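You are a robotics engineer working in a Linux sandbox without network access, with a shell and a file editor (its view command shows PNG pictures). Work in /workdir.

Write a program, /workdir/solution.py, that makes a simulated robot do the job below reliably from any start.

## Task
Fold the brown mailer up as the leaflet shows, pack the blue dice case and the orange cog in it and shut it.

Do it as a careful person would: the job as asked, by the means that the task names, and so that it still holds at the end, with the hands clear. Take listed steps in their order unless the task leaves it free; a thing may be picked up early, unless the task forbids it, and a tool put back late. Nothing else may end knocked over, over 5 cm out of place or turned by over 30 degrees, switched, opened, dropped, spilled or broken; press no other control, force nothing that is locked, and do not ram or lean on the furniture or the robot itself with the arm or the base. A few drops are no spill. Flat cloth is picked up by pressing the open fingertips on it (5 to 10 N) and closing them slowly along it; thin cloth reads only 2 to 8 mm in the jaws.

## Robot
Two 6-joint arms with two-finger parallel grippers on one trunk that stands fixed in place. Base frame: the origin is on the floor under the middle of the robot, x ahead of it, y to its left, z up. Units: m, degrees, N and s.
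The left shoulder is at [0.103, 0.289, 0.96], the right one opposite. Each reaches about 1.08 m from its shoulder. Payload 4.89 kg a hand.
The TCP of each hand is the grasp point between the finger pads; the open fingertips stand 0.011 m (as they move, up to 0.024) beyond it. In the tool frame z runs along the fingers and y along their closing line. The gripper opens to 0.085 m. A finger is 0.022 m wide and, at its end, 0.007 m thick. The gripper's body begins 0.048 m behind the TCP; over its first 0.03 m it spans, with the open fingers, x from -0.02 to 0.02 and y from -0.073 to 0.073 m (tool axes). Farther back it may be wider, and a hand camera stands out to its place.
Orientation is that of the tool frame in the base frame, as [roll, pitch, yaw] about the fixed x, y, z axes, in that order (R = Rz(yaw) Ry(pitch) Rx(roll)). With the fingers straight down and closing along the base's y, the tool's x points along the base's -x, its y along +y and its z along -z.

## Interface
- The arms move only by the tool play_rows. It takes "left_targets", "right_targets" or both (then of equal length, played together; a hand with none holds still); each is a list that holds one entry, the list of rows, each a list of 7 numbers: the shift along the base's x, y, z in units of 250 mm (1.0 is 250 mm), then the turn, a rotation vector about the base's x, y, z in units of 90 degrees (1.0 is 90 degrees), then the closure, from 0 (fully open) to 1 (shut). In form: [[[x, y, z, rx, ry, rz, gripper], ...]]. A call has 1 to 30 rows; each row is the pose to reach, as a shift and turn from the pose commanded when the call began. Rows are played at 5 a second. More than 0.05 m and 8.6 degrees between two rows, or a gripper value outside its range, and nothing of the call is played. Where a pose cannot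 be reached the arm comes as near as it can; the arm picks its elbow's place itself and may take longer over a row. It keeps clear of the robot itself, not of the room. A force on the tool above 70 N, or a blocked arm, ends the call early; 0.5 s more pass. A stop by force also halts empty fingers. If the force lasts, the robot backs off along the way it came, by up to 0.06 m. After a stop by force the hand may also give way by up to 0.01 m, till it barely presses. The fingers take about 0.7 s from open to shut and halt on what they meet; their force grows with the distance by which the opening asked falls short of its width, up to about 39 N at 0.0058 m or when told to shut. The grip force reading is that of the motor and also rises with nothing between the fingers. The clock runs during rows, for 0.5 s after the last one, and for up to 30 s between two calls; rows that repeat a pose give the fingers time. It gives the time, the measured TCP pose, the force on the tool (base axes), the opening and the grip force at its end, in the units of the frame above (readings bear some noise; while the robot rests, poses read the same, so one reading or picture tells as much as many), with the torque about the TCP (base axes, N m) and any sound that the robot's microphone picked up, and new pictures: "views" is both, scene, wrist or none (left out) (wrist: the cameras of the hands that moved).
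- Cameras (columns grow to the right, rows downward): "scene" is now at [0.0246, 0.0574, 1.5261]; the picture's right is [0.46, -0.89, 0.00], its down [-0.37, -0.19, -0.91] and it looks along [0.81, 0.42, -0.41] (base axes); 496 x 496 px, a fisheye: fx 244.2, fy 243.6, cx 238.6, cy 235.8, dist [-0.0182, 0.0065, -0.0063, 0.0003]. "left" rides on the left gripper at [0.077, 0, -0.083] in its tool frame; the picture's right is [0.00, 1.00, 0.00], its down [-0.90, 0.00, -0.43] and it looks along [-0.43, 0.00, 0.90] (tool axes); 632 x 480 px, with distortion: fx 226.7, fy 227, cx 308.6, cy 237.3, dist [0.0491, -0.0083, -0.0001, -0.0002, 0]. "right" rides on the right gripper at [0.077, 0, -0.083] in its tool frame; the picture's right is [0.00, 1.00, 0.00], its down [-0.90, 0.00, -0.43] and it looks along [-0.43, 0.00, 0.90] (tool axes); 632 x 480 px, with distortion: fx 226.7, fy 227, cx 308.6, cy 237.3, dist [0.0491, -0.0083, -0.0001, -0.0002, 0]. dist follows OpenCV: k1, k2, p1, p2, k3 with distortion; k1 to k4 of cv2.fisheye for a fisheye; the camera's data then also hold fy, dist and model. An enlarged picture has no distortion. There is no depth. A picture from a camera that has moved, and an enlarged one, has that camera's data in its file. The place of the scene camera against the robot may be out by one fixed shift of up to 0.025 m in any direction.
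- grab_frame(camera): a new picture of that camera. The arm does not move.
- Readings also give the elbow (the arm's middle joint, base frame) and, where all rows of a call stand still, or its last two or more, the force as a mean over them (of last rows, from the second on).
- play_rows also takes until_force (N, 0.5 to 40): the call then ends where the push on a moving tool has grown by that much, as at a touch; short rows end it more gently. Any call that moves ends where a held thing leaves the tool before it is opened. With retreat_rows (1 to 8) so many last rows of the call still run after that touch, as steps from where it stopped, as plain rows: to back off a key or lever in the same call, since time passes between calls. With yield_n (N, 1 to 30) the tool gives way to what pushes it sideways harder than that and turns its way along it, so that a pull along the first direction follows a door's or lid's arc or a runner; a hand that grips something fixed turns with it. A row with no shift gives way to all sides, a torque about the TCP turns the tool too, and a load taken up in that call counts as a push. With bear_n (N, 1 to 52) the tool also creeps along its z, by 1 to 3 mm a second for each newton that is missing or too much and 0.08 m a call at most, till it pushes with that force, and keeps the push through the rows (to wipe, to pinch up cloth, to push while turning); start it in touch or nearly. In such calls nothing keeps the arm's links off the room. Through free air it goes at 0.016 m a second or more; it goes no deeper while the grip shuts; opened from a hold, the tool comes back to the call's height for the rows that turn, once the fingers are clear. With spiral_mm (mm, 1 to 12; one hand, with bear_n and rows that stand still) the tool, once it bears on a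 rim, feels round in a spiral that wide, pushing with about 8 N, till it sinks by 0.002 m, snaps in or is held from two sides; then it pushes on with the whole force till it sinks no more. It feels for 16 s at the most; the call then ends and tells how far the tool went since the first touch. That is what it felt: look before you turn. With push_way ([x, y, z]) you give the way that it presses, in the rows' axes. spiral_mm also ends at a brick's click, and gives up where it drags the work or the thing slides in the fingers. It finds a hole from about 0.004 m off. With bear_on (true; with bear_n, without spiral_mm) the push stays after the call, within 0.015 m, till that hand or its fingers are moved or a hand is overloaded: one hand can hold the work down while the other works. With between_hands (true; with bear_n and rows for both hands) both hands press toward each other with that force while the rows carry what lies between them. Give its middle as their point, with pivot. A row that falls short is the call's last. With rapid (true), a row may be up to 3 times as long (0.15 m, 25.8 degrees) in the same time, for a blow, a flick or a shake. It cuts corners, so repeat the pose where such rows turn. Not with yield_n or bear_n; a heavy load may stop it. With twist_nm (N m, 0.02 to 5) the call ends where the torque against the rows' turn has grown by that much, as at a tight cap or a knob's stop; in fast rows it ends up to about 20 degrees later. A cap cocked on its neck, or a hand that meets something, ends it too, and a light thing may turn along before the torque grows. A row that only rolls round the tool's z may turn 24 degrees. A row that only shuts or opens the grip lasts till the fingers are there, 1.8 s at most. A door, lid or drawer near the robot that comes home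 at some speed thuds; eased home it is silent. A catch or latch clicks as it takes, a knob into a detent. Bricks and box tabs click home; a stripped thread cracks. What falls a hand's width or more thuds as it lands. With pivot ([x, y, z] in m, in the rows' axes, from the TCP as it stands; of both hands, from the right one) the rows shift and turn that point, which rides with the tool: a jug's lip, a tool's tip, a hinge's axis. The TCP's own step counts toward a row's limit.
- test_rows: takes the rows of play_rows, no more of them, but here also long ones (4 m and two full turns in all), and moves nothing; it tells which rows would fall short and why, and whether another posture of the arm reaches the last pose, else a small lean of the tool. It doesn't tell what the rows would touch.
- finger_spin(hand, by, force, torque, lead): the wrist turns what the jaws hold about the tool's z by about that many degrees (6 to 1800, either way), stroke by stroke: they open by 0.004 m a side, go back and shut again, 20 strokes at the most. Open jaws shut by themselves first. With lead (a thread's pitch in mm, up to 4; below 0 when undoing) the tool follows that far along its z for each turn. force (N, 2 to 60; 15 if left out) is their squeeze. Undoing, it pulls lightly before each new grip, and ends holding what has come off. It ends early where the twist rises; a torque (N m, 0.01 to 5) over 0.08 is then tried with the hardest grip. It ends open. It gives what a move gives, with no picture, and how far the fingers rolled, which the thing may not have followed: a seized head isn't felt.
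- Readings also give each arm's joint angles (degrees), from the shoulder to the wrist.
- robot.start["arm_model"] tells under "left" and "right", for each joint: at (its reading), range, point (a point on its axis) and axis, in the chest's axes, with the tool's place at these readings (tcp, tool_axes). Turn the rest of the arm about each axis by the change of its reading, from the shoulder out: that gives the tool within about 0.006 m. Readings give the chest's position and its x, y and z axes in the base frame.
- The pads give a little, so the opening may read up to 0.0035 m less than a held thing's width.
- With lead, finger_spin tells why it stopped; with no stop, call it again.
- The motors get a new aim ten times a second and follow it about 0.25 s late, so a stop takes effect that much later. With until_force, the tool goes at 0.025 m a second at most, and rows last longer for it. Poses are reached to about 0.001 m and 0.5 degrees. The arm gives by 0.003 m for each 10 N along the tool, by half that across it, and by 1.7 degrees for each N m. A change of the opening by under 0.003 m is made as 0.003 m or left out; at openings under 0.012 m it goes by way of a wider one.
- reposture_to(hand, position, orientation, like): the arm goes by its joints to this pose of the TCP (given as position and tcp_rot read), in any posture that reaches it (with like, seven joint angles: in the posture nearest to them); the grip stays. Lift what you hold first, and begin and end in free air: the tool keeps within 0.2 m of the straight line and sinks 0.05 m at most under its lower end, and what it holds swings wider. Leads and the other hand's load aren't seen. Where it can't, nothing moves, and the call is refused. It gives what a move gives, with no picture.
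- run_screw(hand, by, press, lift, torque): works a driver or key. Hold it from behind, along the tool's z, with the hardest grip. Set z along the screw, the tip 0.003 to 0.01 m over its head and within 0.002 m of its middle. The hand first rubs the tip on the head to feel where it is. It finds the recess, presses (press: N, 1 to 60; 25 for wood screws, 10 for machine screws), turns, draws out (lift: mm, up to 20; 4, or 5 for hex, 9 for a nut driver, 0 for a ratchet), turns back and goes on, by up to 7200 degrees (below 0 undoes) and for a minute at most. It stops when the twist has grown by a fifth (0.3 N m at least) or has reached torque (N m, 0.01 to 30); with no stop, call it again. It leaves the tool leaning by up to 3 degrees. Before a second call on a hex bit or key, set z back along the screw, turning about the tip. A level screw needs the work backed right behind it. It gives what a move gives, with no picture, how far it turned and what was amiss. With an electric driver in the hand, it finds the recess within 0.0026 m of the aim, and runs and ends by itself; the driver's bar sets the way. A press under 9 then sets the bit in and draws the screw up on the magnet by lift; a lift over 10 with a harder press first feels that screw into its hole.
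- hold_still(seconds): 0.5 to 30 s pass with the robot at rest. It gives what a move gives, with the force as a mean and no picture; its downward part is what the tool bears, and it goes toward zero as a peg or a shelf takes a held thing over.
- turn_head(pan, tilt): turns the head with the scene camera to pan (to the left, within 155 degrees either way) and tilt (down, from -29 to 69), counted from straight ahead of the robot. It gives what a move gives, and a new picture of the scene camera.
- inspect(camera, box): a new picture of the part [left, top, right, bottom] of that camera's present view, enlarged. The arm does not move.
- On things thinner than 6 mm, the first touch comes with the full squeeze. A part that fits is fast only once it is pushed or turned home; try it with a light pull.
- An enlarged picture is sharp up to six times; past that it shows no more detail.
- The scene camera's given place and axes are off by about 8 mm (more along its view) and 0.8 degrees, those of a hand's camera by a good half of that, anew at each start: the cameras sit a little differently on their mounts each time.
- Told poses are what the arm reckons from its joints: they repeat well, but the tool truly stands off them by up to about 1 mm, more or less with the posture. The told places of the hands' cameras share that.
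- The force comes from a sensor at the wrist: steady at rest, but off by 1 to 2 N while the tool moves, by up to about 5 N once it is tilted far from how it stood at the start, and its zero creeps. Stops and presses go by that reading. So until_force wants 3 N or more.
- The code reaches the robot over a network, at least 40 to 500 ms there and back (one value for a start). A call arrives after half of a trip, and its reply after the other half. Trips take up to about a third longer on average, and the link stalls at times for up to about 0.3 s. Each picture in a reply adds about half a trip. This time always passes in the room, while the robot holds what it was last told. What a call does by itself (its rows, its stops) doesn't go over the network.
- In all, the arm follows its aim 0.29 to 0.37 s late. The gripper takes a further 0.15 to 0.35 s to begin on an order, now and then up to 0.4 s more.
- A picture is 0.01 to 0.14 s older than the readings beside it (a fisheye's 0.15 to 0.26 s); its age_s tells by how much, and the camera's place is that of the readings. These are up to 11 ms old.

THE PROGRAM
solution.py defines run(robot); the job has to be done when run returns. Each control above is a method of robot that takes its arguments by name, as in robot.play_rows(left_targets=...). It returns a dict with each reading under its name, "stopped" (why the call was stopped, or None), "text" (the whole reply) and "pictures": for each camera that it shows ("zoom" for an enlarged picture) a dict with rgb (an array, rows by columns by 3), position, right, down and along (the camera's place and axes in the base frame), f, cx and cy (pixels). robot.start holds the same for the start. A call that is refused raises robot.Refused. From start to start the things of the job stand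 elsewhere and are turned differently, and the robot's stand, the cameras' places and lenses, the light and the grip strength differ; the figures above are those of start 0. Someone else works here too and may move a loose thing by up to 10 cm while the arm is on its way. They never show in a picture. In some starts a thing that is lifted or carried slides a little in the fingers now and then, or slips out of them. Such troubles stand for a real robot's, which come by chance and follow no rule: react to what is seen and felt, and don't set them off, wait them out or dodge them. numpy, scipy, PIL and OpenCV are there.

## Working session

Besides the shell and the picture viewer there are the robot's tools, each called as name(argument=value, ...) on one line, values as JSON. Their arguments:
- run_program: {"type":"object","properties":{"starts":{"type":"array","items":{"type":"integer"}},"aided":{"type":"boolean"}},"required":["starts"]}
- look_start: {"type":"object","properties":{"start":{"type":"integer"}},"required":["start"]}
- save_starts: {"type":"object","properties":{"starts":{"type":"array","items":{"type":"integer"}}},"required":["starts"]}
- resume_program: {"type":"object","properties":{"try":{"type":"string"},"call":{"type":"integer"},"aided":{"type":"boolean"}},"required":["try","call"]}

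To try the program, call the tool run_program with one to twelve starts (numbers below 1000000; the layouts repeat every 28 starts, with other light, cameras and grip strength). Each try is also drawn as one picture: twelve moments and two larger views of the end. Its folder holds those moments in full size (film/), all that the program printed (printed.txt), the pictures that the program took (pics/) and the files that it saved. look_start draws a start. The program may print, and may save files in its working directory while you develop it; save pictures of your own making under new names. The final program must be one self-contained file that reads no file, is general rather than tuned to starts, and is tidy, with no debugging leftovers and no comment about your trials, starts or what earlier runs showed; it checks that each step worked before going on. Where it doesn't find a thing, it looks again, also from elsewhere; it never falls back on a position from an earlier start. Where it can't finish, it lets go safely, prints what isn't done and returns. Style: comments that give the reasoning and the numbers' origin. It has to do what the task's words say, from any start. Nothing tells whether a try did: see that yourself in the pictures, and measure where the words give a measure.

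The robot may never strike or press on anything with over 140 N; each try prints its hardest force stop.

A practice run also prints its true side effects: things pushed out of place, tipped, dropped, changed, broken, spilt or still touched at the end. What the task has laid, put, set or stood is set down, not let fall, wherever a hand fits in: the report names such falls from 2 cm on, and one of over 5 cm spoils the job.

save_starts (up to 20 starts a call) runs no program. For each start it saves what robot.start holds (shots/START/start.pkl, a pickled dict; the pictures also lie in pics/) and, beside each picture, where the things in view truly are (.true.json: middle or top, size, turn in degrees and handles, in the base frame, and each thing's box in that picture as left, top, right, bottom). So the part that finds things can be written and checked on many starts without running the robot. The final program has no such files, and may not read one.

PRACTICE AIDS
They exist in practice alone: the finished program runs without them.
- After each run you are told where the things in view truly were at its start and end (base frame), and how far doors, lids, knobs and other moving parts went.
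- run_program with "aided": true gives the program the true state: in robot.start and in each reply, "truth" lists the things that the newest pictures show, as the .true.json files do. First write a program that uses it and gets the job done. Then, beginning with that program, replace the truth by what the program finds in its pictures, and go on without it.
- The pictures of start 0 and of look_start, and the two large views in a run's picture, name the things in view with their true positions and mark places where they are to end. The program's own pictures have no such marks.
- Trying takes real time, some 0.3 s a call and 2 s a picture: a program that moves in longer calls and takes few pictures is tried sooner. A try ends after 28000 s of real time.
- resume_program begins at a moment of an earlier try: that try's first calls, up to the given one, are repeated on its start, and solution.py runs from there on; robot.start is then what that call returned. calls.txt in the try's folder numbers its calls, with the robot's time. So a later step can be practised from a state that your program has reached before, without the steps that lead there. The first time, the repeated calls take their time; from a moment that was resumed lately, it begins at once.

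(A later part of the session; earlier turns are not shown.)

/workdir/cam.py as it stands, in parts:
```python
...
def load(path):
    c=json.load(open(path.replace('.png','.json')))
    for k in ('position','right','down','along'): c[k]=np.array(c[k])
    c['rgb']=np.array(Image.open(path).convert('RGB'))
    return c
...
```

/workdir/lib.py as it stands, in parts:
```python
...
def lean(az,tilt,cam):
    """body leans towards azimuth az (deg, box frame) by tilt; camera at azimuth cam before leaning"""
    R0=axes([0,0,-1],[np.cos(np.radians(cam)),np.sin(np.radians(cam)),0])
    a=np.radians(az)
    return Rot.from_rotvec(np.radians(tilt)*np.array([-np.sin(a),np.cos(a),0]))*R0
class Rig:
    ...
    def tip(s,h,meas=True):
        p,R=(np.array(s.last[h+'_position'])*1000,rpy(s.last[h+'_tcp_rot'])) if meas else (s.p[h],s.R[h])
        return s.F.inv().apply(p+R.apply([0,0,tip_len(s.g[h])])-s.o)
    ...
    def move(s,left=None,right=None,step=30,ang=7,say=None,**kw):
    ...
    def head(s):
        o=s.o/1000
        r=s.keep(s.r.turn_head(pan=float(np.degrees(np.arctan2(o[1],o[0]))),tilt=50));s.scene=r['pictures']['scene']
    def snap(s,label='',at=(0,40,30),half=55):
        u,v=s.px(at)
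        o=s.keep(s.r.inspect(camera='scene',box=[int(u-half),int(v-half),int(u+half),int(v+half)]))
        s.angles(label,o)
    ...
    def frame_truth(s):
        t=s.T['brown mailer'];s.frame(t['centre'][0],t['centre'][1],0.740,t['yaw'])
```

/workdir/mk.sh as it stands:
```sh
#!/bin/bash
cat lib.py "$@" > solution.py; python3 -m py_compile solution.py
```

```bash
cd /workdir && cat model.py && cat sur.py && cat t.py
```

```text
"""offline geometry: blank, gripper, arm (mm)"""
import numpy as np, cv2, pickle
from scipy.spatial.transform import Rotation as Rot
def mir(p,sx=1,sy=1): return [(x*sx,y*sy) for x,y in p]
def sym(p): return list(p)+[(-x,y) for x,y in p[::-1]]
def symy(p): return list(p)+[(x,-y) for x,y in p[::-1]]
EAR=[(90,57),(134,57.5),(138,61),(138,99.5),(113,112.5),(90,114)]
WING=[(82,117.5),(91,119),(100,123),(110,130),(118,137),(127,148),(135.5,163),(135.5,195),(82,213.5)]
# name:(parent,pivot,axis,polygon)
P={'floor':(None,None,None,[(93,-54),(93,54),(-93,54),(-93,-54)]),
 'FW':('floor',(0,-54),(-1,0),sym([(90,-54),(90,-116.7),(10.5,-116.7),(8,-110),(3,-106.5)])),
 'BW':('floor',(0,54),(1,0),sym([(90,54),(90,117)])),
 'L':('BW',(0,117),(1,0),sym([(82,117),(82,221.4)])),
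 'TF':('L',(0,221.4),(1,0),sym([(77,221.4),(77,258),(74.5,267),(68,274.5),(58,277.3)]))}
for n,s in(('R',1),('L',-1)):
    ax=(0,-s)
    P[n+'FE']=('FW',(90*s,0),ax,mir(EAR,s,-1));P[n+'BE']=('BW',(90*s,0),ax,mir(EAR,s,1))
    P[n+'LW']=('L',(82*s,0),ax,mir(WING,s))
    P[n+'OW']=('floor',(93*s,0),ax,mir(symy([(93,55.5),(156.2,55.5)]),s))
    P[n+'WT']=(n+'OW',(156.2*s,0),ax,mir(symy([(156.2,51),(162.9,51)]),s))
    P[n+'IW']=(n+'WT',(162.9*s,0),ax,mir(symy([(162.9,51),(223.5,48),(223.5,38),(227,36),(227,20),(223.5,18)]),s))
def fk(A):
    T={}
    for n,(par,piv,ax,poly) in P.items():
        if par is None: T[n]=(np.eye(3),np.zeros(3));continue
        R=Rot.from_rotvec(np.array([ax[0],ax[1],0.])*np.radians(A.get(n,0))).as_matrix();c=np.array([piv[0],piv[1],1.5])
        Rp,tp=T[par];T[n]=(Rp@R,tp+Rp@(c-R@c))
    return T
def poly3(A,z=1.5):
    T=fk(A);return {n:np.c_[np.array(P[n][3],float),np.full(len(P[n][3]),z)]@T[n][0].T+T[n][1] for n in P}
def sd2(poly,q):
    poly=np.array(poly,float);a=poly;b=np.roll(poly,-1,0);e=b-a
    w=q[:,None]-a;t=np.clip((w*e).sum(-1)/(e*e).sum(-1),0,1);d=np.linalg.norm(w-t[...,None]*e,axis=-1).min(1)
    c=((a[:,1]>q[:,1:2])!=(b[:,1]>q[:,1:2]))&(q[:,0:1]<e[:,0]*(q[:,1:2]-a[:,1])/np.where(e[:,1]==0,1e-9,e[:,1])+a[:,0])
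    return np.where(c.sum(1)%2,-d,d)
def pdist(A,pts):
    T=fk(A);out={}
    for n in P:
        q=(pts-T[n][1])@T[n][0];dz=np.abs(q[:,2]-1.5)-1.5
        m=dz<40
        d=np.full(len(q),99.)
        if m.any():
            a=sd2(P[n][3],q[m,:2]);b=dz[m]
            d[m]=np.hypot(np.maximum(a,0),np.maximum(b,0))+np.minimum(np.maximum(a,b),0)
        out[n]=d
    return out
def tip_len(w): return 11+np.sqrt(57.5**2-(37-(85-w)/2)**2)-44
def _box(c,h,R=np.eye(3),s=3.0):
    g=[np.linspace(-a,a,max(2,int(np.ceil(2*a/s))+1)) for a in h]
    G=np.stack(np.meshgrid(*g,indexing='ij'),-1).reshape(-1,3)
    G=G[(np.abs(np.abs(G)-np.array(h))<1e-6).any(1)]
    return G@R.T+c
def _link(a,b,hx,r,s=4):
    a=np.array([0,*a]);b=np.array([0,*b]);d=b-a;L=np.linalg.norm(d);z=d/L;x=np.array([1.,0,0])
    return _box((a+b)/2,(hx,r,L/2+r*0.7),np.c_[x,np.cross(z,x),z],s)
def _cyl(z0,z1,r):
    t=np.linspace(0,2*np.pi,40,endpoint=False);return np.array([(r*np.cos(a),r*np.sin(a),z) for z in np.arange(z0,z1+.1,6) for a in t])
_C={}
def gripper(w):
    """dict part->points, tool frame with origin at the finger tips"""
    w=round(w)
    if w in _C: return _C[w]
    G={};e=tip_len(w)-11;y=w/2;B=149.4+e
    for n,s in(('+',1),('-',-1)):
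        m=np.array([1,s,1])
        G['pad'+n]=_box((0,y+3.75,-18.75),(11,3.75,18.75),s=2)*m
        G['fin'+n]=np.r_[_box((0,y+10.5,-25),(7,3,19)),_link((y+7.7,-44.5),(y+25.7,-51),13.5,6)]*m
        G['spr'+n]=_link((y+7.7,-44.5),(13.2,60.9-B),19.5,6)*m
        k=(85-w)/85*0.8;kn=(30.6+31.7*np.cos(k-.119),54.9+31.7*np.sin(k-.119)-B)
        G['cpl'+n]=np.r_[_link((y+25.7,-51),kn,13.5,6),_link(kn,(30.6,54.9-B),13.5,6)]*m
    G['base']=np.r_[_box((0,0,60-B),(24,40,16),s=5),_cyl(-B-60,45-B,39)]
    G['cam']=np.r_[_box((77,0,138.4-83-B-8),(14,14,14),s=5),_link((0,0),(0,1),1,1)*0+(40,0,20-B),_box((55,0,32-B),(20,5,8),s=5)]
    _C[w]=G;return G
def hand_pts(tip,R,w): return {k:R.apply(v)+tip for k,v in gripper(w).items()}
def clear(A,tip,R,w,lim=4):
    H=hand_pts(np.array(tip,float),R,w);names=list(H);pts=np.concatenate([H[k] for k in names]);idx=np.concatenate([[i]*len(H[k]) for i,k in enumerate(names)])
    D=pdist(A,pts);D['table']=pts[:,2];out=[]
    for n,d in D.items():
        for i,k in enumerate(names):
            v=d[idx==i].min()
            if v<lim: out.append((round(float(v),1),k,n))
    return sorted(out)
# ---- arm
_S=pickle.load(open('/workdir/shots/0/start.pkl','rb'))['arm_model']
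J=[0,1,3,4,5,6]
def arm_fk(h,q):
    M=_S[h];R=np.eye(3);t=np.zeros(3);pts=[];axs=[]
    for k,j in enumerate(J):
        c=np.array(M['point'][j])*1000+[0,0,960];a=np.array(M['axis'][j]);a=a/np.linalg.norm(a)
        pts.append(R@c+t);axs.append(R@a)
        r=Rot.from_rotvec(a*np.radians(q[k]-M['at'][j])).as_matrix();t=t+R@(c-r@c);R=R@r
    return R@(np.array(M['tcp'])*1000+[0,0,960])+t,R@np.array(M['tool_axes']).T,np.array(pts),np.array(axs)
LIM=np.array([_S['left']['range'][j] for j in J])
def arm_ik(h,p,R,q):
    q=np.array(q,float)
    for it in range(60):
        t,r,pts,ax=arm_fk(h,q);e=np.r_[(p-t)/300,Rot.from_matrix(R@r.T).as_rotvec()]
        if np.linalg.norm(e)<1e-4: break
        Jm=np.r_[np.cross(ax,t-pts).T/300,ax.T];dq=np.linalg.solve(Jm.T@Jm+1e-4*np.eye(6),Jm.T@e)
        q=np.clip(q+np.degrees(dq*min(1,0.3/np.abs(dq).max())),LIM[:,0],LIM[:,1])
    return q,np.linalg.norm(e)*300
def draw(A,hands,az=-60,el=30,size=500,scale=1.1,c=(0,20,60),label=''):
    a,e=np.radians([az,el]);v=np.array([np.cos(a)*np.cos(e),np.sin(a)*np.cos(e),np.sin(e)]);r=np.array([-np.sin(a),np.cos(a),0]);u=np.cross(v,r)
    im=np.full((size,size,3),240,np.uint8);pts=[];col=[]
    T=fk(A)
    for n in P:
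        poly=np.array(P[n][3],float);lo,hi=poly.min(0),poly.max(0)
        g=np.stack(np.meshgrid(np.arange(lo[0],hi[0],.9),np.arange(lo[1],hi[1],.9)),-1).reshape(-1,2);d=sd2(poly,g);g=g[d<0];d=d[d<0]
        pts.append(np.c_[g,np.full(len(g),1.5)]@T[n][0].T+T[n][1]);sh=.65+.35*abs(T[n][0][:,2]@[.3,.5,.81])
        col.append(np.where((d>-1.2)[:,None],[60,40,20],np.array([200,160,110])*sh))
    for tip,R,w in hands:
        for k,p in hand_pts(np.array(tip,float),R,w).items():
            pts.append(p);col.append(np.tile({'pad':(0,160,255),'cam':(255,0,0),'bas':(90,90,90)}.get(k[:3],(20,20,20)),(len(p),1)))
    pts=np.concatenate(pts)-c;col=np.concatenate(col);o=np.argsort(pts@v)
    x=(size/2+pts@r*scale).astype(int)[o];y=(size/2-pts@u*scale).astype(int)[o];col=col[o];m=(x>0)&(y>0)&(x<size-1)&(y<size-1)
    X=np.stack([x[m],x[m]+1,x[m],x[m]+1],1).ravel();Y=np.stack([y[m],y[m],y[m]+1,y[m]+1],1).ravel();im[Y,X]=np.repeat(col[m],4,0)
    cv2.putText(im,label,(5,15),0,.5,(0,0,0));return im
"""My own surrogate of the cell, built from measured numbers; same calls as the robot."""
import numpy as np, mujoco, sys
from scipy.spatial.transform import Rotation as Rot
import model as M
LONG={'FW':'front wall','BW':'back wall','L':'lid','TF':'tuck flap'}
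for a,b in(('L','left'),('R','right')):
    for k,v in dict(FE='front ear',BE='back ear',LW='lid wing',OW='outer wall',WT='wall top',IW='inner wall').items(): LONG[a+k]=b+' '+v
LEN={'FW':180,'BW':180,'L':164,'TF':154,'FE':57,'BE':57,'LW':96,'OW':111,'WT':102,'IW':102}
RANGE={'WT':(-20,95),'IW':(-20,95)}
def key(n): return n if n in LEN else n[1:]
def mesh(name,poly,piv):
    v=[(x-piv[0],y-piv[1],z) for x,y in poly for z in(-1.5,1.5)]
    return f'<mesh name="{name}" vertex="{" ".join(f"{c/1000:.5f}" for p in v for c in p)}"/>'
def rect(x0,x1,y0,y1): return [(x0,y0),(x1,y0),(x1,y1),(x0,y1)]
def build(o,yaw,edge,mu):
    meshes=[]
    def body(n):
        par,piv,ax,poly=M.P[n];piv=piv or(0,0);pp=(M.P[par][1] or(0,0)) if par else None
        s=-1 if n[0]=='L' and n!='L' else 1
        polys=[poly]
        if n=='floor': polys=[rect(-84.3,84.3,-54,54)]+[M.mir(rect(*a),t) for t in(1,-1) for a in((89,93,-54,54),(84.3,89,40,54),(84.3,89,-54,-40),(84.3,89,-17,17))]
        if n=='FW': polys=[rect(-90,90,-116.7,-54)]
        if n[1:]=='IW': polys=[M.mir(M.symy([(162.9,51),(223,48)]),s)]
        if n[1:]=='OW': polys=[poly]
        g=''
        for i,p in enumerate(polys):
            meshes.append(mesh(f'{n}{i}',p,piv));g+=f'<geom name="{n}.{i}" class="card" type="mesh" mesh="{n}{i}"/>'
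        if par is None: head=f'<body name="{n}" pos="{o[0]} {o[1]} 0.7415" euler="0 0 {yaw}"><freejoint/>'
        else:
            lo,hi=RANGE.get(key(n),(-120,178))
            head=f'<body name="{n}" pos="{(piv[0]-pp[0])/1000} {(piv[1]-pp[1])/1000} 0"><joint name="{n}" axis="{ax[0]} {ax[1]} 0" armature="5e-5" damping="0.004" stiffness="1" range="{lo} {hi}" solreflimit="0.003 1" solimplimit="0.99 0.999 0.001"/>'
        return head+g+''.join(body(c) for c in M.P if M.P[c][0]==n)+'</body>'
    card=body('floor')
    hands=''
    for h,ct,ca in(('left',2,5),('right',4,3)):
        G=lambda n,t,size,pos='0.001 0 0',c='hand',ex='euler="1 0 0"':f'<geom name="{h}.{n}" class="{c}" contype="{ct}" conaffinity="{ca}" type="{t}" size="{size}" pos="{pos}" {ex}/>'
        s=f'<body name="{h}" gravcomp="1"><inertial pos="0 0 0" mass="0.3" diaginertia="0.003 0.003 0.003"/>'
        s+=''.join(f'<joint name="{h}{a}" type="slide" axis="{v}" stiffness="2600" damping="45"/>' for a,v in(('x','1 0 0'),('y','0 1 0'),('z','0 0 1')))
        s+=f'<joint name="{h}b" type="ball" stiffness="34" damping="0.5"/>'
        s+=G('palm','box','0.024 0.04 0.016','0 0 -0.0784',ex='')+G('base','cylinder','0.039 0.09','0 0 -0.183',ex='')+G('cam','box','0.014 0.014 0.014','0.077 0 -0.091',ex='')+G('stalk','box','0.02 0.005 0.008','0.055 0 -0.106',ex='')
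        for n,sg in(('+',1),('-',-1)):
            s+=G('spr'+n,'box','0.0195 0.006 0.031')+G('cpl'+n,'box','0.0135 0.006 0.028')+G('drv'+n,'box','0.0135 0.006 0.02')
            s+=f'<body name="{h}f{n}" gravcomp="1" pos="0 0 0.011"><inertial pos="0 0 0" mass="0.1" diaginertia="1e-4 1e-4 1e-4"/><joint name="{h}f{n}" type="slide" axis="0 {sg} 0" damping="60" range="0 0.043"/>'
            s+=G('pad'+n,'box','0.011 0.00375 0.01875',f'0 {sg*.00375} -0.01875','pad','')+G('fin'+n,'box','0.007 0.003 0.019',f'0 {sg*.0105} -0.025',ex='')+G('fol'+n,'box','0.0135 0.015 0.008',f'0 {sg*.0167} -0.048',ex='')+'</body>'
        hands+=s+'</body>'
    return f'''<mujoco><option timestep="0.001" integrator="implicitfast" cone="elliptic" impratio="10"><flag midphase="disable"/></option>
<default><geom solref="0.003 1" solimp="0.97 0.995 0.001"/><default class="card"><geom density="170" friction="{mu['card']}" contype="1" conaffinity="7"/></default>
<default class="hand"><geom friction="{mu['hand']}" priority="1"/></default><default class="pad"><geom friction="{mu['pad']}" priority="2"/></default></default>
<asset>{''.join(meshes)}</asset><worldbody><geom name="table" type="box" size="0.4 0.7 0.02" pos="{edge+0.4} 0 0.72" friction="{mu['table']}" priority="1" contype="1" conaffinity="7"/>{card}{hands}</worldbody>
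<equality>{''.join(f'<joint joint1="{h}f+" joint2="{h}f-" solref="0.003 1" solimp="0.99 0.999 0.001"/>' for h in('left','right'))}</equality>
<actuator>{''.join(f'<position name="{h}{n}" joint="{h}f{n}" kp="13000" forcerange="-39 39"/>' for h in('left','right') for n in '+-')}</actuator></mujoco>'''
class Refused(Exception): pass
class Sur:
    Refused=Refused
    def __init__(s,o=(0.522,-0.05),yaw=-90,edge=0.447,my=0.27,mu=None,folded=None,err=(0,0,0),quiet=False,vary=None):
        mu=dict(dict(card=.4,table=.4,pad=.7,hand=.6),**(mu or{}));s.quiet=quiet
        s.m=m=mujoco.MjModel.from_xml_string(build(o,yaw,edge,mu));s.d=d=mujoco.MjData(m);s.err=err
        s.N=list(LONG);s.ja=np.array([m.joint(n).qposadr[0] for n in s.N]);s.ji=np.array([m.joint(n).id for n in s.N])
        s.My=np.array([my*LEN[key(n)]/180*(vary or{}).get(n,1) for n in s.N]);s.mx=np.full(len(s.N),11.3);s.rest=np.zeros(len(s.N))
        for n,(mx,rest,now) in (folded or{}).items(): i=s.N.index(n);s.mx[i]=mx;s.rest[i]=rest;d.qpos[s.ja[i]]=np.radians(now)
        s.p={'left':np.array([.5,.35,1.05]),'right':np.array([.5,-.35,1.05])};s.R={h:Rot.from_euler('xyz',[180,0,180],degrees=True) for h in s.p};s.w={h:.085 for h in s.p};s.wa=dict(s.w);s.wg={h:-1 for h in s.p}
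        s.q={'left':np.array([-10,10,100,110,90,-10.]),'right':np.array([-10,10,100,110,90,-10.])}
        for h in s.p:
            a=m.joint(h+'x').qposadr[0];d.qpos[a:a+3]=s.p[h];d.qpos[a+3:a+7]=s.R[h].as_quat(scalar_first=True);d.qpos[a+7:a+9]=.0425
            s.q[h],_=M.arm_ik(h,s.p[h]*1000,s.R[h].as_matrix(),s.q[h])
        s.shots=[];s.log={};s.latch=None;s.wait(.1);s.start=s.reply()
    def aim(s,h,p,R,w,dt):
        m=s.m;a=m.joint(h+'x').qposadr[0];m.qpos_spring[a:a+3]=p;m.qpos_spring[a+3:a+7]=R.as_quat(scalar_first=True)
        s.wa[h]+=np.clip(w-s.wa[h],-.12*dt,.12*dt);i=m.actuator(h+'+').id;s.d.ctrl[i:i+2]=s.wa[h]/2
        W=float(np.clip(s.d.qpos[a+7:a+9].sum()*1000,0,85))
        if abs(W-s.wg[h])>.02:
            s.wg[h]=W;e=M.tip_len(W);y=W/2;k=(85-W)/85*.8;kn=(30.6+31.7*np.cos(k-.119),54.9+31.7*np.sin(k-.119)-138.4)
            for n,sg in(('+',1),('-',-1)):
                m.body_pos[m.body(f'{h}f{n}').id,2]=e/1000
                for g,A,B in(('spr',(y+7.7,e-44.5),(13.2,60.9-138.4)),('cpl',(y+25.7,e-51),kn),('drv',kn,(30.6,54.9-138.4))):
                    i=m.geom(f'{h}.{g}{n}').id;m.geom_pos[i]=(0,sg*(A[0]+B[0])/2000,(A[1]+B[1])/2000);t=np.arctan2(-sg*(A[0]-B[0]),A[1]-B[1]);m.geom_quat[i]=(np.cos(t/2),np.sin(t/2),0,0)
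    def tick(s,n=10):
        th=np.degrees(s.d.qpos[s.ja]);s.mx=np.maximum(s.mx,np.abs(th));e=.425*s.mx+6.5
        s.rest=np.clip(s.rest,th-e,th+e);s.m.qpos_spring[s.ja]=np.radians(s.rest);s.m.jnt_stiffness[s.ji]=s.My/np.radians(e)
        if s.latch: s.latch(s)
        mujoco.mj_step(s.m,s.d,n)
    def note(s):
        f=np.zeros(6);acc={}
        for i,c in enumerate(s.d.contact):
            a,b=sorted(s.m.geom(g).name for g in c.geom)
            ha,hb=[x.startswith(('left','right')) for x in(a,b)]
            if not(ha or hb) and 'table' in(a,b): continue
            if ha and hb and a[:4]==b[:4]: continue
            mujoco.mj_contactForce(s.m,s.d,i,f);k=tuple(x[0]+x[x.index('.'):] if hh else x.split('.')[0] for x,hh in((a,ha),(b,hb)));acc[k]=acc.get(k,0)+f[0]
        for k,v in acc.items(): s.log[k]=max(s.log.get(k,0),v)
    def wait(s,t):
        for i in range(int(t*100)):
            for h in s.p: s.aim(h,s.p[h],s.R[h],s.w[h],.01)
            s.tick()
    def pose(s,h):
        a=s.m.joint(h+'x').qposadr[0];return s.d.qpos[a:a+3].copy(),Rot.from_quat(s.d.qpos[a+3:a+7],scalar_first=True),s.d.qpos[a+7:a+9].sum()
    def F(s,h):
        a=s.m.joint(h+'x').dofadr[0];return s.d.qfrc_constraint[a:a+3].copy()
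    def angles(s): return {n:float(np.degrees(s.d.qpos[a])) for n,a in zip(s.N,s.ja)}
    def reply(s,stopped=None):
        o={'stopped':stopped,'text':stopped or 'time_s','time_s':round(s.d.time,1),'pictures':{'scene':dict(position=np.array([0,0,1.5]),right=np.array([0,-1.,0]),down=np.array([-1.,0,0]),along=np.array([0,0,-1.]),f=244,fy=244,cx=240,cy=240,dist=[0]*4)}}
        for h in s.p:
            p,R,w=s.pose(h);a=s.m.joint(h+'x').dofadr[0]
            o.update({h+'_position':list(p),h+'_tcp_rot':list(R.as_euler('xyz',degrees=True)),h+'_contact_force':list(s.F(h)),h+'_moment':list(R.apply(s.d.qfrc_constraint[a+3:a+6])),h+'_grip_width':w,h+'_grasp_force':abs(s.d.actuator_force[s.m.actuator(h+'+').id]),h+'_joint angles':list(np.insert(s.q[h],2,0))})
        R=Rot.from_quat(s.d.qpos[3:7],scalar_first=True)
        o['truth']=[dict(name='brown mailer',centre=list(s.d.qpos[:3]+[s.err[0]/1000,s.err[1]/1000,0]),yaw=round(R.as_euler('xyz',degrees=True)[2]+s.err[2],1),tilt=round(float(np.degrees(np.arccos(min(1,R.as_matrix()[2,2])))),1))]+[dict(name='brown mailer '+LONG[n],now=v) for n,v in s.angles().items()]
        return o
    def play_rows(s,left_targets=None,right_targets=None,until_force=None,bear_n=None,push_way=None,bear_on=False,views=None,**kw):
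        rows={h:np.array(r[0]) for h,r in(('left',left_targets),('right',right_targets)) if r is not None};s.log={}
        p0={h:s.p[h].copy() for h in rows};R0=dict(s.R);F0={h:s.F(h) for h in rows};creep={h:np.zeros(3) for h in rows};stop=None;warn=set()
        n=len(next(iter(rows.values())));assert n<=30
        for i in range(n+1):
            seg={}
            for h,r in rows.items():
                a=r[i-1] if i else np.r_[np.zeros(6),1-s.w[h]/.085];b=r[min(i,n-1)]
                Ra,Rb=[Rot.from_rotvec(x[3:6]*np.pi/2)*R0[h] for x in(a,b)];w=(Rb*Ra.inv()).as_rotvec();seg[h]=(a,b,Ra,w)
                if np.linalg.norm(b[:3]-a[:3])>.2001 or np.degrees(np.linalg.norm(w))>8.61: raise Refused('row too long')
                s.q[h],e=M.arm_ik(h,(p0[h]+b[:3]*.25)*1000,Rb.as_matrix(),s.q[h])
                if e>1: warn.add(f'{h} unreachable')
                if s.q[h][2]<15: warn.add(f'{h} near stretched')
                if abs(np.sin(np.radians(s.q[h][4])))<.25: warn.add(f'{h} near wrist singularity')
            T=.5 if i==n else .2
            if until_force: T=max([T]+[np.linalg.norm(b[:3]-a[:3])*.25/.025 for a,b,_,_ in seg.values()])
            if i<n and all(np.allclose(a[:6],b[:6]) for a,b,_,_ in seg.values()): T=max([T]+[abs(a[6]-b[6])*.7 for a,b,_,_ in seg.values()])
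            K=int(round(T*100))
            for k in range(1,K+1):
                for h,(a,b,Ra,w) in seg.items():
                    t=k/K;s.R[h]=Rot.from_rotvec(w*t)*Ra;s.w[h]=(1-b[6])*.085
                    if bear_n:
                        u=np.array(push_way,float) if push_way is not None else s.R[h].apply([0,0,1]);u/=np.linalg.norm(u)
                        creep[h]+=u*np.clip((bear_n+s.F(h)@u)*.002,-.025,.025)*.01
                    s.p[h]=p0[h]+(a[:3]+(b[:3]-a[:3])*t)*.25+creep[h]
                for h in s.p: s.aim(h,s.p[h],s.R[h],s.w[h],.01)
                s.tick()
                if k%5==0: s.note()
                for h,(a,b,_,_) in seg.items():
                    dv=b[:3]-a[:3];L=np.linalg.norm(dv)
                    if np.linalg.norm(s.F(h))>70 and not bear_n: stop='force above 70 N'
                    if until_force and L>1e-6 and -(s.F(h)-F0[h])@dv/L>until_force: stop='the force on the tool changed by as much as was asked'
                if stop: break
            if stop:
                for h in rows: s.p[h]=s.pose(h)[0]
                s.wait(.5);break
        if not s.quiet: print('      ~',' '.join(f'{a}/{b}:{v:.0f}' for (a,b),v in sorted(s.log.items()) if v>.3),*warn)
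        return s.reply(stop)
    def hold_still(s,seconds): s.wait(seconds);return s.reply()
    def turn_head(s,**k): return s.reply()
    def inspect(s,**k):
        R=Rot.from_quat(s.d.qpos[3:7],scalar_first=True);o=s.d.qpos[:3]-R.apply([0,0,.0015]);H=[]
        for h in s.p:
            p,r,w=s.pose(h);w=float(np.clip(w*1000,0,85));H.append((R.inv().apply(p-o)*1000+(R.inv()*r).apply([0,0,M.tip_len(w)]),R.inv()*r,w))
        s.shots.append((s.angles(),H));return s.reply()
    def film(s,out='/tmp/m.png',cols=4,idx=None,**kw):
        from PIL import Image
        ims=[M.draw(*s.shots[i],label=str(i),**kw) for i in (idx or range(len(s.shots)))]
        while len(ims)%cols: ims.append(ims[0]*0)
        Image.fromarray(np.vstack([np.hstack(ims[i:i+cols]) for i in range(0,len(ims),cols)])).save(out)
import sur,time
exec(open('lib.py').read());exec(open('ph1.py').read())
t=time.time()
S=sur.Sur();r=Rig(S);r.frame_truth();r.head()
fold_front(r);fold_back(r);fold_ear(r,'right',1);fold_ear(r,'right',-1)
print(time.time()-t)
S.film(size=400,scale=.8,cols=5,c=(0,50,70))
```

View /workdir/start0/pics/000_scene.png

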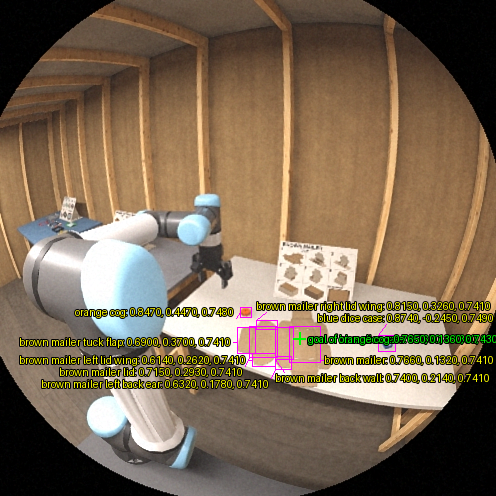

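```bash
cd /workdir && ls pics runs runs/011_start5 && cat e1.py && cat cam.py && cat shots/5/pics/000_scene.true.json | head -c 5000
```

```text
pics:

runs:
003_start0
004_start0
005_start0
006_start5
007_start5
008_start5
009_start5
010_start5
011_start5

runs/011_start5:
calls.txt
film
film.png
pics
printed.txt
solution.py
def run(robot):
    r=Rig(robot); r.frame(0.653,-0.028,0.740,-84); r.head()
    r.move(left=[(r.tip('left')+[0,0,40],)])
    r.move(left=[((-40,42,40),lean(135,45,135),0),((-40,42,14),)])
    r.move(left=[(None,)]*8,bear_n=30,push_way=[0,0,-1],bear_on=True,say='bear')
    def edge(a):
        t=np.radians(a); return ([50,-54-11-63*np.cos(t),63*np.sin(t)-10],)
    def face(a,rad=53):
        t=np.radians(a); return ([50,-54-11-rad*np.cos(t)-1.5*np.sin(t),1.5+rad*np.sin(t)-1.5*np.cos(t)],)
    r.move(right=[([50,-128,24],)]+[edge(a) for a in range(35,91,5)],step=8,say=90);r.snap(90,at=(30,-60,20),half=40)
    r.move(right=[edge(a) for a in range(85,34,-10)],step=8);r.snap('rel',at=(30,-60,20),half=40)
    for top in (115,140,165):
        r.move(right=[edge(a) for a in range(45,86,10)]+[face(a) for a in range(90,top+1,5)],step=10,say=top);r.snap(top,at=(30,-60,20),half=40)
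        r.move(right=[face(a) for a in range(top,89,-10)]+[edge(a) for a in range(85,34,-10)],step=12);r.snap('rel',at=(30,-60,20),half=40)
    r.keep(robot.hold_still(seconds=20));r.snap('rel20',at=(30,-60,20),half=40)
import numpy as np, json, cv2
from PIL import Image
def load(path):
    c=json.load(open(path.replace('.png','.json')))
    for k in ('position','right','down','along'): c[k]=np.array(c[k])
    c['rgb']=np.array(Image.open(path).convert('RGB'))
    return c
def project(c,P):
    P=np.asarray(P,float)-c['position']
    x=P@c['right'];y=P@c['down'];z=P@c['along']
    d=c.get('dist');m=c.get('model')
    if m=='fisheye':
        r=np.hypot(x,y);th=np.arctan2(r,z)
        td=th*(1+d[0]*th**2+d[1]*th**4+d[2]*th**6+d[3]*th**8)
        s=td/np.maximum(r,1e-9);u=x*s;v=y*s
    else:
        u=x/z;v=y/z
        if d is not None:
            r2=u*u+v*v;k=1+d[0]*r2+d[1]*r2**2+d[4]*r2**3
            u,v=u*k+2*d[2]*u*v+d[3]*(r2+2*u*u),v*k+d[2]*(r2+2*v*v)+2*d[3]*u*v
    return np.stack([u*c['f']+c['cx'],v*c.get('fy',c['f'])+c['cy']],-1)
def rect(c,centre,yaw,z,xr,yr,res):
    xs=np.arange(xr[0],xr[1],res);ys=np.arange(yr[1],yr[0],-res)
    X,Y=np.meshgrid(xs,ys);a=np.radians(yaw)
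    P=np.stack([centre[0]+X*np.cos(a)-Y*np.sin(a),centre[1]+X*np.sin(a)+Y*np.cos(a),X*0+z],-1)
    uv=project(c,P).astype(np.float32)
    return cv2.remap(c['rgb'],uv[...,0],uv[...,1],cv2.INTER_CUBIC)
{"time_s": 0.0, "things": [{"name": "brown mailer", "centre": [0.642, -0.033, 0.741], "size": [0.186, 0.108, 0.003], "yaw": -90.0, "tilt": 0, "foot_top_z": [0.74, 0.743], "box": [247, 323, 299, 351]}, {"name": "blue dice case", "centre": [0.807, -0.295, 0.749], "size": [0.058, 0.04, 0.018], "yaw": -178.0, "tilt": 0, "foot_top_z": [0.74, 0.758], "box": [325, 302, 338, 315]}, {"name": "brown mailer inside", "top": [0.646, -0.033, 0.743], "size": [0.142, 0.081], "yaw": -90.0}, {"name": "orange cog", "centre": [0.825, 0.233, 0.748], "size": [0.051, 0.051, 0.017], "yaw": 151.0, "tilt": 0, "foot_top_z": [0.74, 0.757], "box": [209, 295, 221, 305]}, {"name": "brown mailer right inner wall", "centre": [0.641, -0.227, 0.741], "handles": [[0.641, -0.25, 0.741]], "moves": "turns", "axis": [-1.0, 0.0, 0.0], "pivot": [0.641, -0.196, 0.741], "now": 0.0, "shut_open": [90.0, 0.0], "box": [310, 327, 332, 350]}, {"name": "brown mailer right wall top", "centre": [0.641, -0.193, 0.741], "moves": "turns", "axis": [-1.0, 0.0, 0.0], "pivot": [0.641, -0.189, 0.741], "now": 0.0, "shut_open": [90.0, 0.0]}, {"name": "brown mailer right back ear", "centre": [0.726, -0.147, 0.741], "handles": [[0.722, -0.165, 0.741]], "moves": "turns", "axis": [-1.0, 0.0, 0.0], "pivot": [0.728, -0.123, 0.741], "now": 0.0, "shut_open": [90.0, 0.0], "box": [294, 316, 308, 328]}, {"name": "brown mailer right outer wall", "centre": [0.641, -0.158, 0.741], "moves": "turns", "axis": [-1.0, 0.0, 0.0], "pivot": [0.642, -0.126, 0.741], "now": -0.0, "shut_open": [90.0, 0.0], "box": [293, 326, 315, 351]}, {"name": "brown mailer right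 lid wing", "centre": [0.811, -0.138, 0.741], "handles": [[0.822, -0.161, 0.741]], "moves": "turns", "axis": [-1.0, 0.0, 0.0], "pivot": [0.809, -0.115, 0.741], "now": 0.0, "shut_open": [90.0, 0.0], "box": [291, 301, 304, 317]}, {"name": "brown mailer right front ear", "centre": [0.557, -0.146, 0.741], "handles": [[0.561, -0.164, 0.741]], "moves": "turns", "axis": [-1.0, 0.0, 0.0], "pivot": [0.555, -0.122, 0.741], "now": -0.0, "shut_open": [90.0, 0.0], "box": [295, 348, 311, 363]}, {"name": "brown mailer left inner wall", "centre": [0.642, 0.161, 0.741], "handles": [[0.642, 0.185, 0.741]], "moves": "turns", "axis": [1.0, 0.0, 0.0], "pivot": [0.642, 0.13, 0.741], "now": 0.0, "shut_open": [90.0, 0.0], "box": [213, 324, 234, 344]}, {"name": "brown mailer left wall top", "centre": [0.642, 0.127, 0.741], "moves": "turns", "axis": [1.0, 0.0, 0.0], "pivot": [0.642, 0.124, 0.741], "now": 0.0, "shut_open": [90.0, 0.0]}, {"name": "brown mailer left outer wall", "centre": [0.642, 0.092, 0.741], "moves": "turns", "axis": [1.0, 0.0, 0.0], "pivot": [0.642, 0.061, 0.741], "now": -0.0, "shut_open": [90.0, 0.0], "box": [231, 324, 250, 347]}, {"name": "brown mailer left front ear", "centre": [0.558, 0.081, 0.741], "handles": [[0.562, 0.099, 0.741]], "moves": "turns", "axis": [1.0, 0.0, 0.0], "pivot": [0.556, 0.057, 0.741], "now": -0.0, "shut_open": [90.0, 0.0], "box": [234, 346, 248, 359]}, {"name": "brown mailer left back ear", "centre": [0.726, 0.081, 0.741], "handles": [[0.722, 0.099, 0.741]], "moves": "turns", "axis": [1.0, 0.0, 0.0], "pivot": [0.728, 0.057, 0.741], "now": 0.0, "shut_open": [90.0, 0.0], "box": [239, 314, 253, 325]}, {"name": "brown mailer back wall", "centre": [0.727, -0.033, 0.741], "moves": "turns", "axis": [0.0, -1.0, 0.0], "pivot": [0.696, -0.033, 0.741], "now": -0.0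, "shut_open": [90.0, 0.0], "box": [251, 313, 296, 329]}]}
```

```bash
cd /workdir && ls runs/00[345]*/pics | head -60; python3 - <<'E'
import json,glob
seen={}
for f in sorted(glob.glob('shots/*/pics/*.true.json')):
    for t in json.load(open(f))['things']:
        if t['name'] not in seen: seen[t['name']]=t
for k,v in seen.items(): print(k,{a:b for a,b in v.items() if a not in('name','box','centre','pivot','axis','handles')})
E
```

```text
runs/003_start0/pics:
000_left.json
000_left.png
000_right.json
000_right.png
000_scene.json
000_scene.png
001_scene.json
001_scene.png
002_zoom.json
002_zoom.png
003_zoom.json
003_zoom.png

runs/004_start0/pics:
000_left.json
000_left.png
000_right.json
000_right.png
000_scene.json
000_scene.png
002_left.json
002_left.png
002_scene.json
002_scene.png
003_zoom.json
003_zoom.png
004_left.json
004_left.png
004_scene.json
004_scene.png
005_zoom.json
005_zoom.png
006_zoom.json
006_zoom.png
007_zoom.json
007_zoom.png
008_zoom.json
008_zoom.png
009_zoom.json
009_zoom.png
010_zoom.json
010_zoom.png
011_zoom.json
011_zoom.png
012_zoom.json
012_zoom.png
013_zoom.json
013_zoom.png
014_zoom.json
014_zoom.png
015_zoom.json
015_zoom.png
016_left.json
016_left.png
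016_scene.json
016_scene.png
017_zoom.json
017_zoom.png

brown mailer {'size': [0.186, 0.108, 0.003], 'yaw': 18.0, 'tilt': 0, 'foot_top_z': [0.74, 0.743]}
blue dice case {'size': [0.058, 0.04, 0.018], 'yaw': -152.0, 'tilt': 0, 'foot_top_z': [0.74, 0.758]}
brown mailer inside {'top': [0.765, 0.136, 0.743], 'size': [0.142, 0.081], 'yaw': 18.0}
orange cog {'size': [0.051, 0.051, 0.017], 'yaw': 31.0, 'tilt': 0, 'foot_top_z': [0.74, 0.757]}
brown mailer tuck flap {'moves': 'turns', 'now': -0.0, 'shut_open': [90.0, 0.0]}
brown mailer left lid wing {'moves': 'turns', 'now': 0.0, 'shut_open': [90.0, 0.0]}
brown mailer lid {'moves': 'turns', 'now': -0.0, 'shut_open': [90.0, 0.0]}
brown mailer right lid wing {'moves': 'turns', 'now': 0.0, 'shut_open': [90.0, 0.0]}
brown mailer back wall {'moves': 'turns', 'now': -0.0, 'shut_open': [90.0, 0.0]}
brown mailer left back ear {'moves': 'turns', 'now': 0.0, 'shut_open': [90.0, 0.0]}
brown mailer left outer wall {'moves': 'turns', 'now': -0.0, 'shut_open': [90.0, 0.0]}
brown mailer left wall top {'moves': 'turns', 'now': 0.0, 'shut_open': [90.0, 0.0]}
brown mailer left inner wall {'moves': 'turns', 'now': 0.0, 'shut_open': [90.0, 0.0]}
brown mailer right front ear {'moves': 'turns', 'now': -0.0, 'shut_open': [90.0, 0.0]}
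brown mailer right back ear {'moves': 'turns', 'now': 0.0, 'shut_open': [90.0, 0.0]}
brown mailer left front ear {'moves': 'turns', 'now': -0.0, 'shut_open': [90.0, 0.0]}
brown mailer front wall {'moves': 'turns', 'now': 0.0, 'shut_open': [90.0, 0.0]}
brown mailer right outer wall {'moves': 'turns', 'now': -0.0, 'shut_open': [90.0, 0.0]}
brown mailer right inner wall {'moves': 'turns', 'now': 0.0, 'shut_open': [90.0, 0.0]}
brown mailer right wall top {'moves': 'turns', 'now': 0.0, 'shut_open': [90.0, 0.0]}
```

View /workdir/runs/003_start0/pics/002_zoom.png

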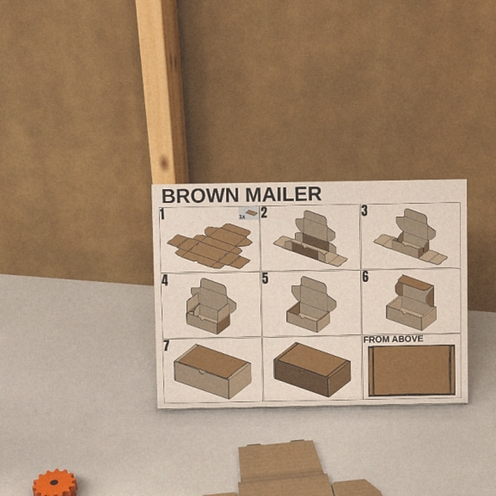

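View /workdir/runs/003_start0/pics/003_zoom.png

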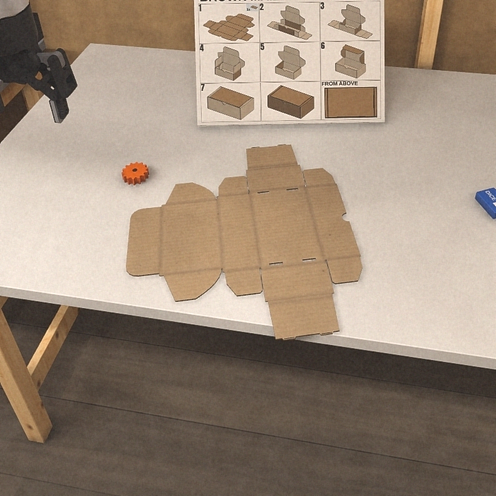

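```bash
cd /workdir && python3 - <<'E'
import json
for s in range(28):
    T={t['name']:t for t in json.load(open(f'shots/{s}/pics/000_scene.true.json'))['things']}
    g=lambda n:(T[n]['centre'][:2]+[T[n]['yaw']]) if n in T else None
    print(s,g('brown mailer'),g('orange cog'),g('blue dice case'))
E
cat > e2.py <<'E'
def run(robot):
    r=Rig(robot); r.frame_truth(); r.head()
    D=lean(0,0,-90)
    r.move(left=[((-130,0,80),D,0),((-130,0,10),)],right=[((130,0,80),D,0),((130,0,10),)],step=45)
    r.move(left=[((-130,0,0),)],right=[((130,0,0),)],step=5,say='press')
    L=[];R=[]
    for a in range(0,31,5):
        Q=Rot.from_euler('z',a,degrees=True);t=np.array([0,-a*2,0])
        L.append((Q.apply([-130,0,0])+t,Q*D));R.append((Q.apply([130,0,0])+t,Q*D))
    r.move(left=L,right=R,step=15,say='drag');r.snap('drag')
    r.move(left=[(r.tip('left')+[0,0,40],)],right=[(r.tip('right')+[0,0,40],)]);r.snap('up')
E
./mk.sh e2.py
```

```text
0 [0.766, 0.132, 18.0] [0.847, 0.447, 31.0] [0.874, -0.245, -152.0]
1 [0.577, 0.014, 133.0] [0.555, 0.327, 54.0] [0.752, -0.289, 148.0]
2 [0.762, 0.048, -66.0] [0.821, 0.31, 134.0] [0.656, -0.337, 164.0]
3 [0.655, 0.06, -91.0] [0.719, 0.383, -38.0] [0.777, -0.14, -140.0]
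4 [0.725, 0.109, -133.0] [0.654, 0.321, -144.0] [0.862, -0.203, -153.0]
5 [0.642, -0.033, -90.0] [0.825, 0.233, 151.0] [0.807, -0.295, -178.0]
6 [0.734, 0.109, 150.0] [0.588, 0.334, -167.0] [0.646, -0.351, -5.0]
7 [0.659, -0.002, 109.0] [0.66, 0.316, -74.0] [0.62, -0.31, 22.0]
8 [0.636, -0.125, -43.0] [0.555, 0.118, 120.0] [0.671, -0.386, 44.0]
9 [0.639, -0.051, -43.0] [0.556, 0.278, -46.0] [0.605, -0.276, 72.0]
10 [0.747, 0.004, 30.0] [0.866, 0.292, 150.0] [0.924, -0.231, -162.0]
11 [0.64, -0.056, -10.0] [0.808, 0.212, 53.0] [0.593, -0.494, -147.0]
12 [0.733, -0.114, -133.0] [0.674, 0.167, 77.0] [0.623, -0.386, -133.0]
13 [0.612, 0.064, -101.0] [0.619, 0.348, -83.0] [0.641, -0.388, -19.0]
14 [0.694, -0.166, -32.0] [0.665, 0.146, -104.0] [0.502, -0.361, 127.0]
15 [0.733, 0.022, 104.0] [0.785, 0.329, -77.0] [0.634, -0.454, 67.0]
16 [0.708, -0.007, -172.0] [0.878, 0.375, 168.0] [0.606, -0.416, -178.0]
17 [0.681, -0.03, -148.0] [0.621, 0.175, 117.0] [0.635, -0.345, -22.0]
18 [0.784, -0.032, 114.0] [0.608, 0.264, -95.0] [0.629, -0.488, -61.0]
19 [0.69, 0.09, -155.0] [0.89, 0.282, -123.0] [0.774, -0.274, 165.0]
20 [0.622, 0.1, -101.0] [0.828, 0.328, -107.0] [0.71, -0.179, 31.0]
21 [0.658, -0.077, -101.0] [0.825, 0.088, -126.0] [0.777, -0.414, 114.0]
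22 [0.777, -0.156, 46.0] [0.533, 0.111, -37.0] [0.815, -0.413, 114.0]
23 [0.698, -0.111, -134.0] [0.846, 0.131, 25.0] [0.463, -0.377, 70.0]
24 [0.694, -0.121, 86.0] [0.687, 0.203, -18.0] [0.579, -0.43, -108.0]
25 [0.611, -0.126, -150.0] [0.516, 0.187, -10.0] [0.628, -0.466, 50.0]
26 [0.506, -0.049, -99.0] [0.682, 0.16, 62.0] [0.701, -0.249, 29.0]
27 [0.741, 0.153, 140.0] [0.674, 0.431, -46.0] [0.709, -0.269, -35.0]
```

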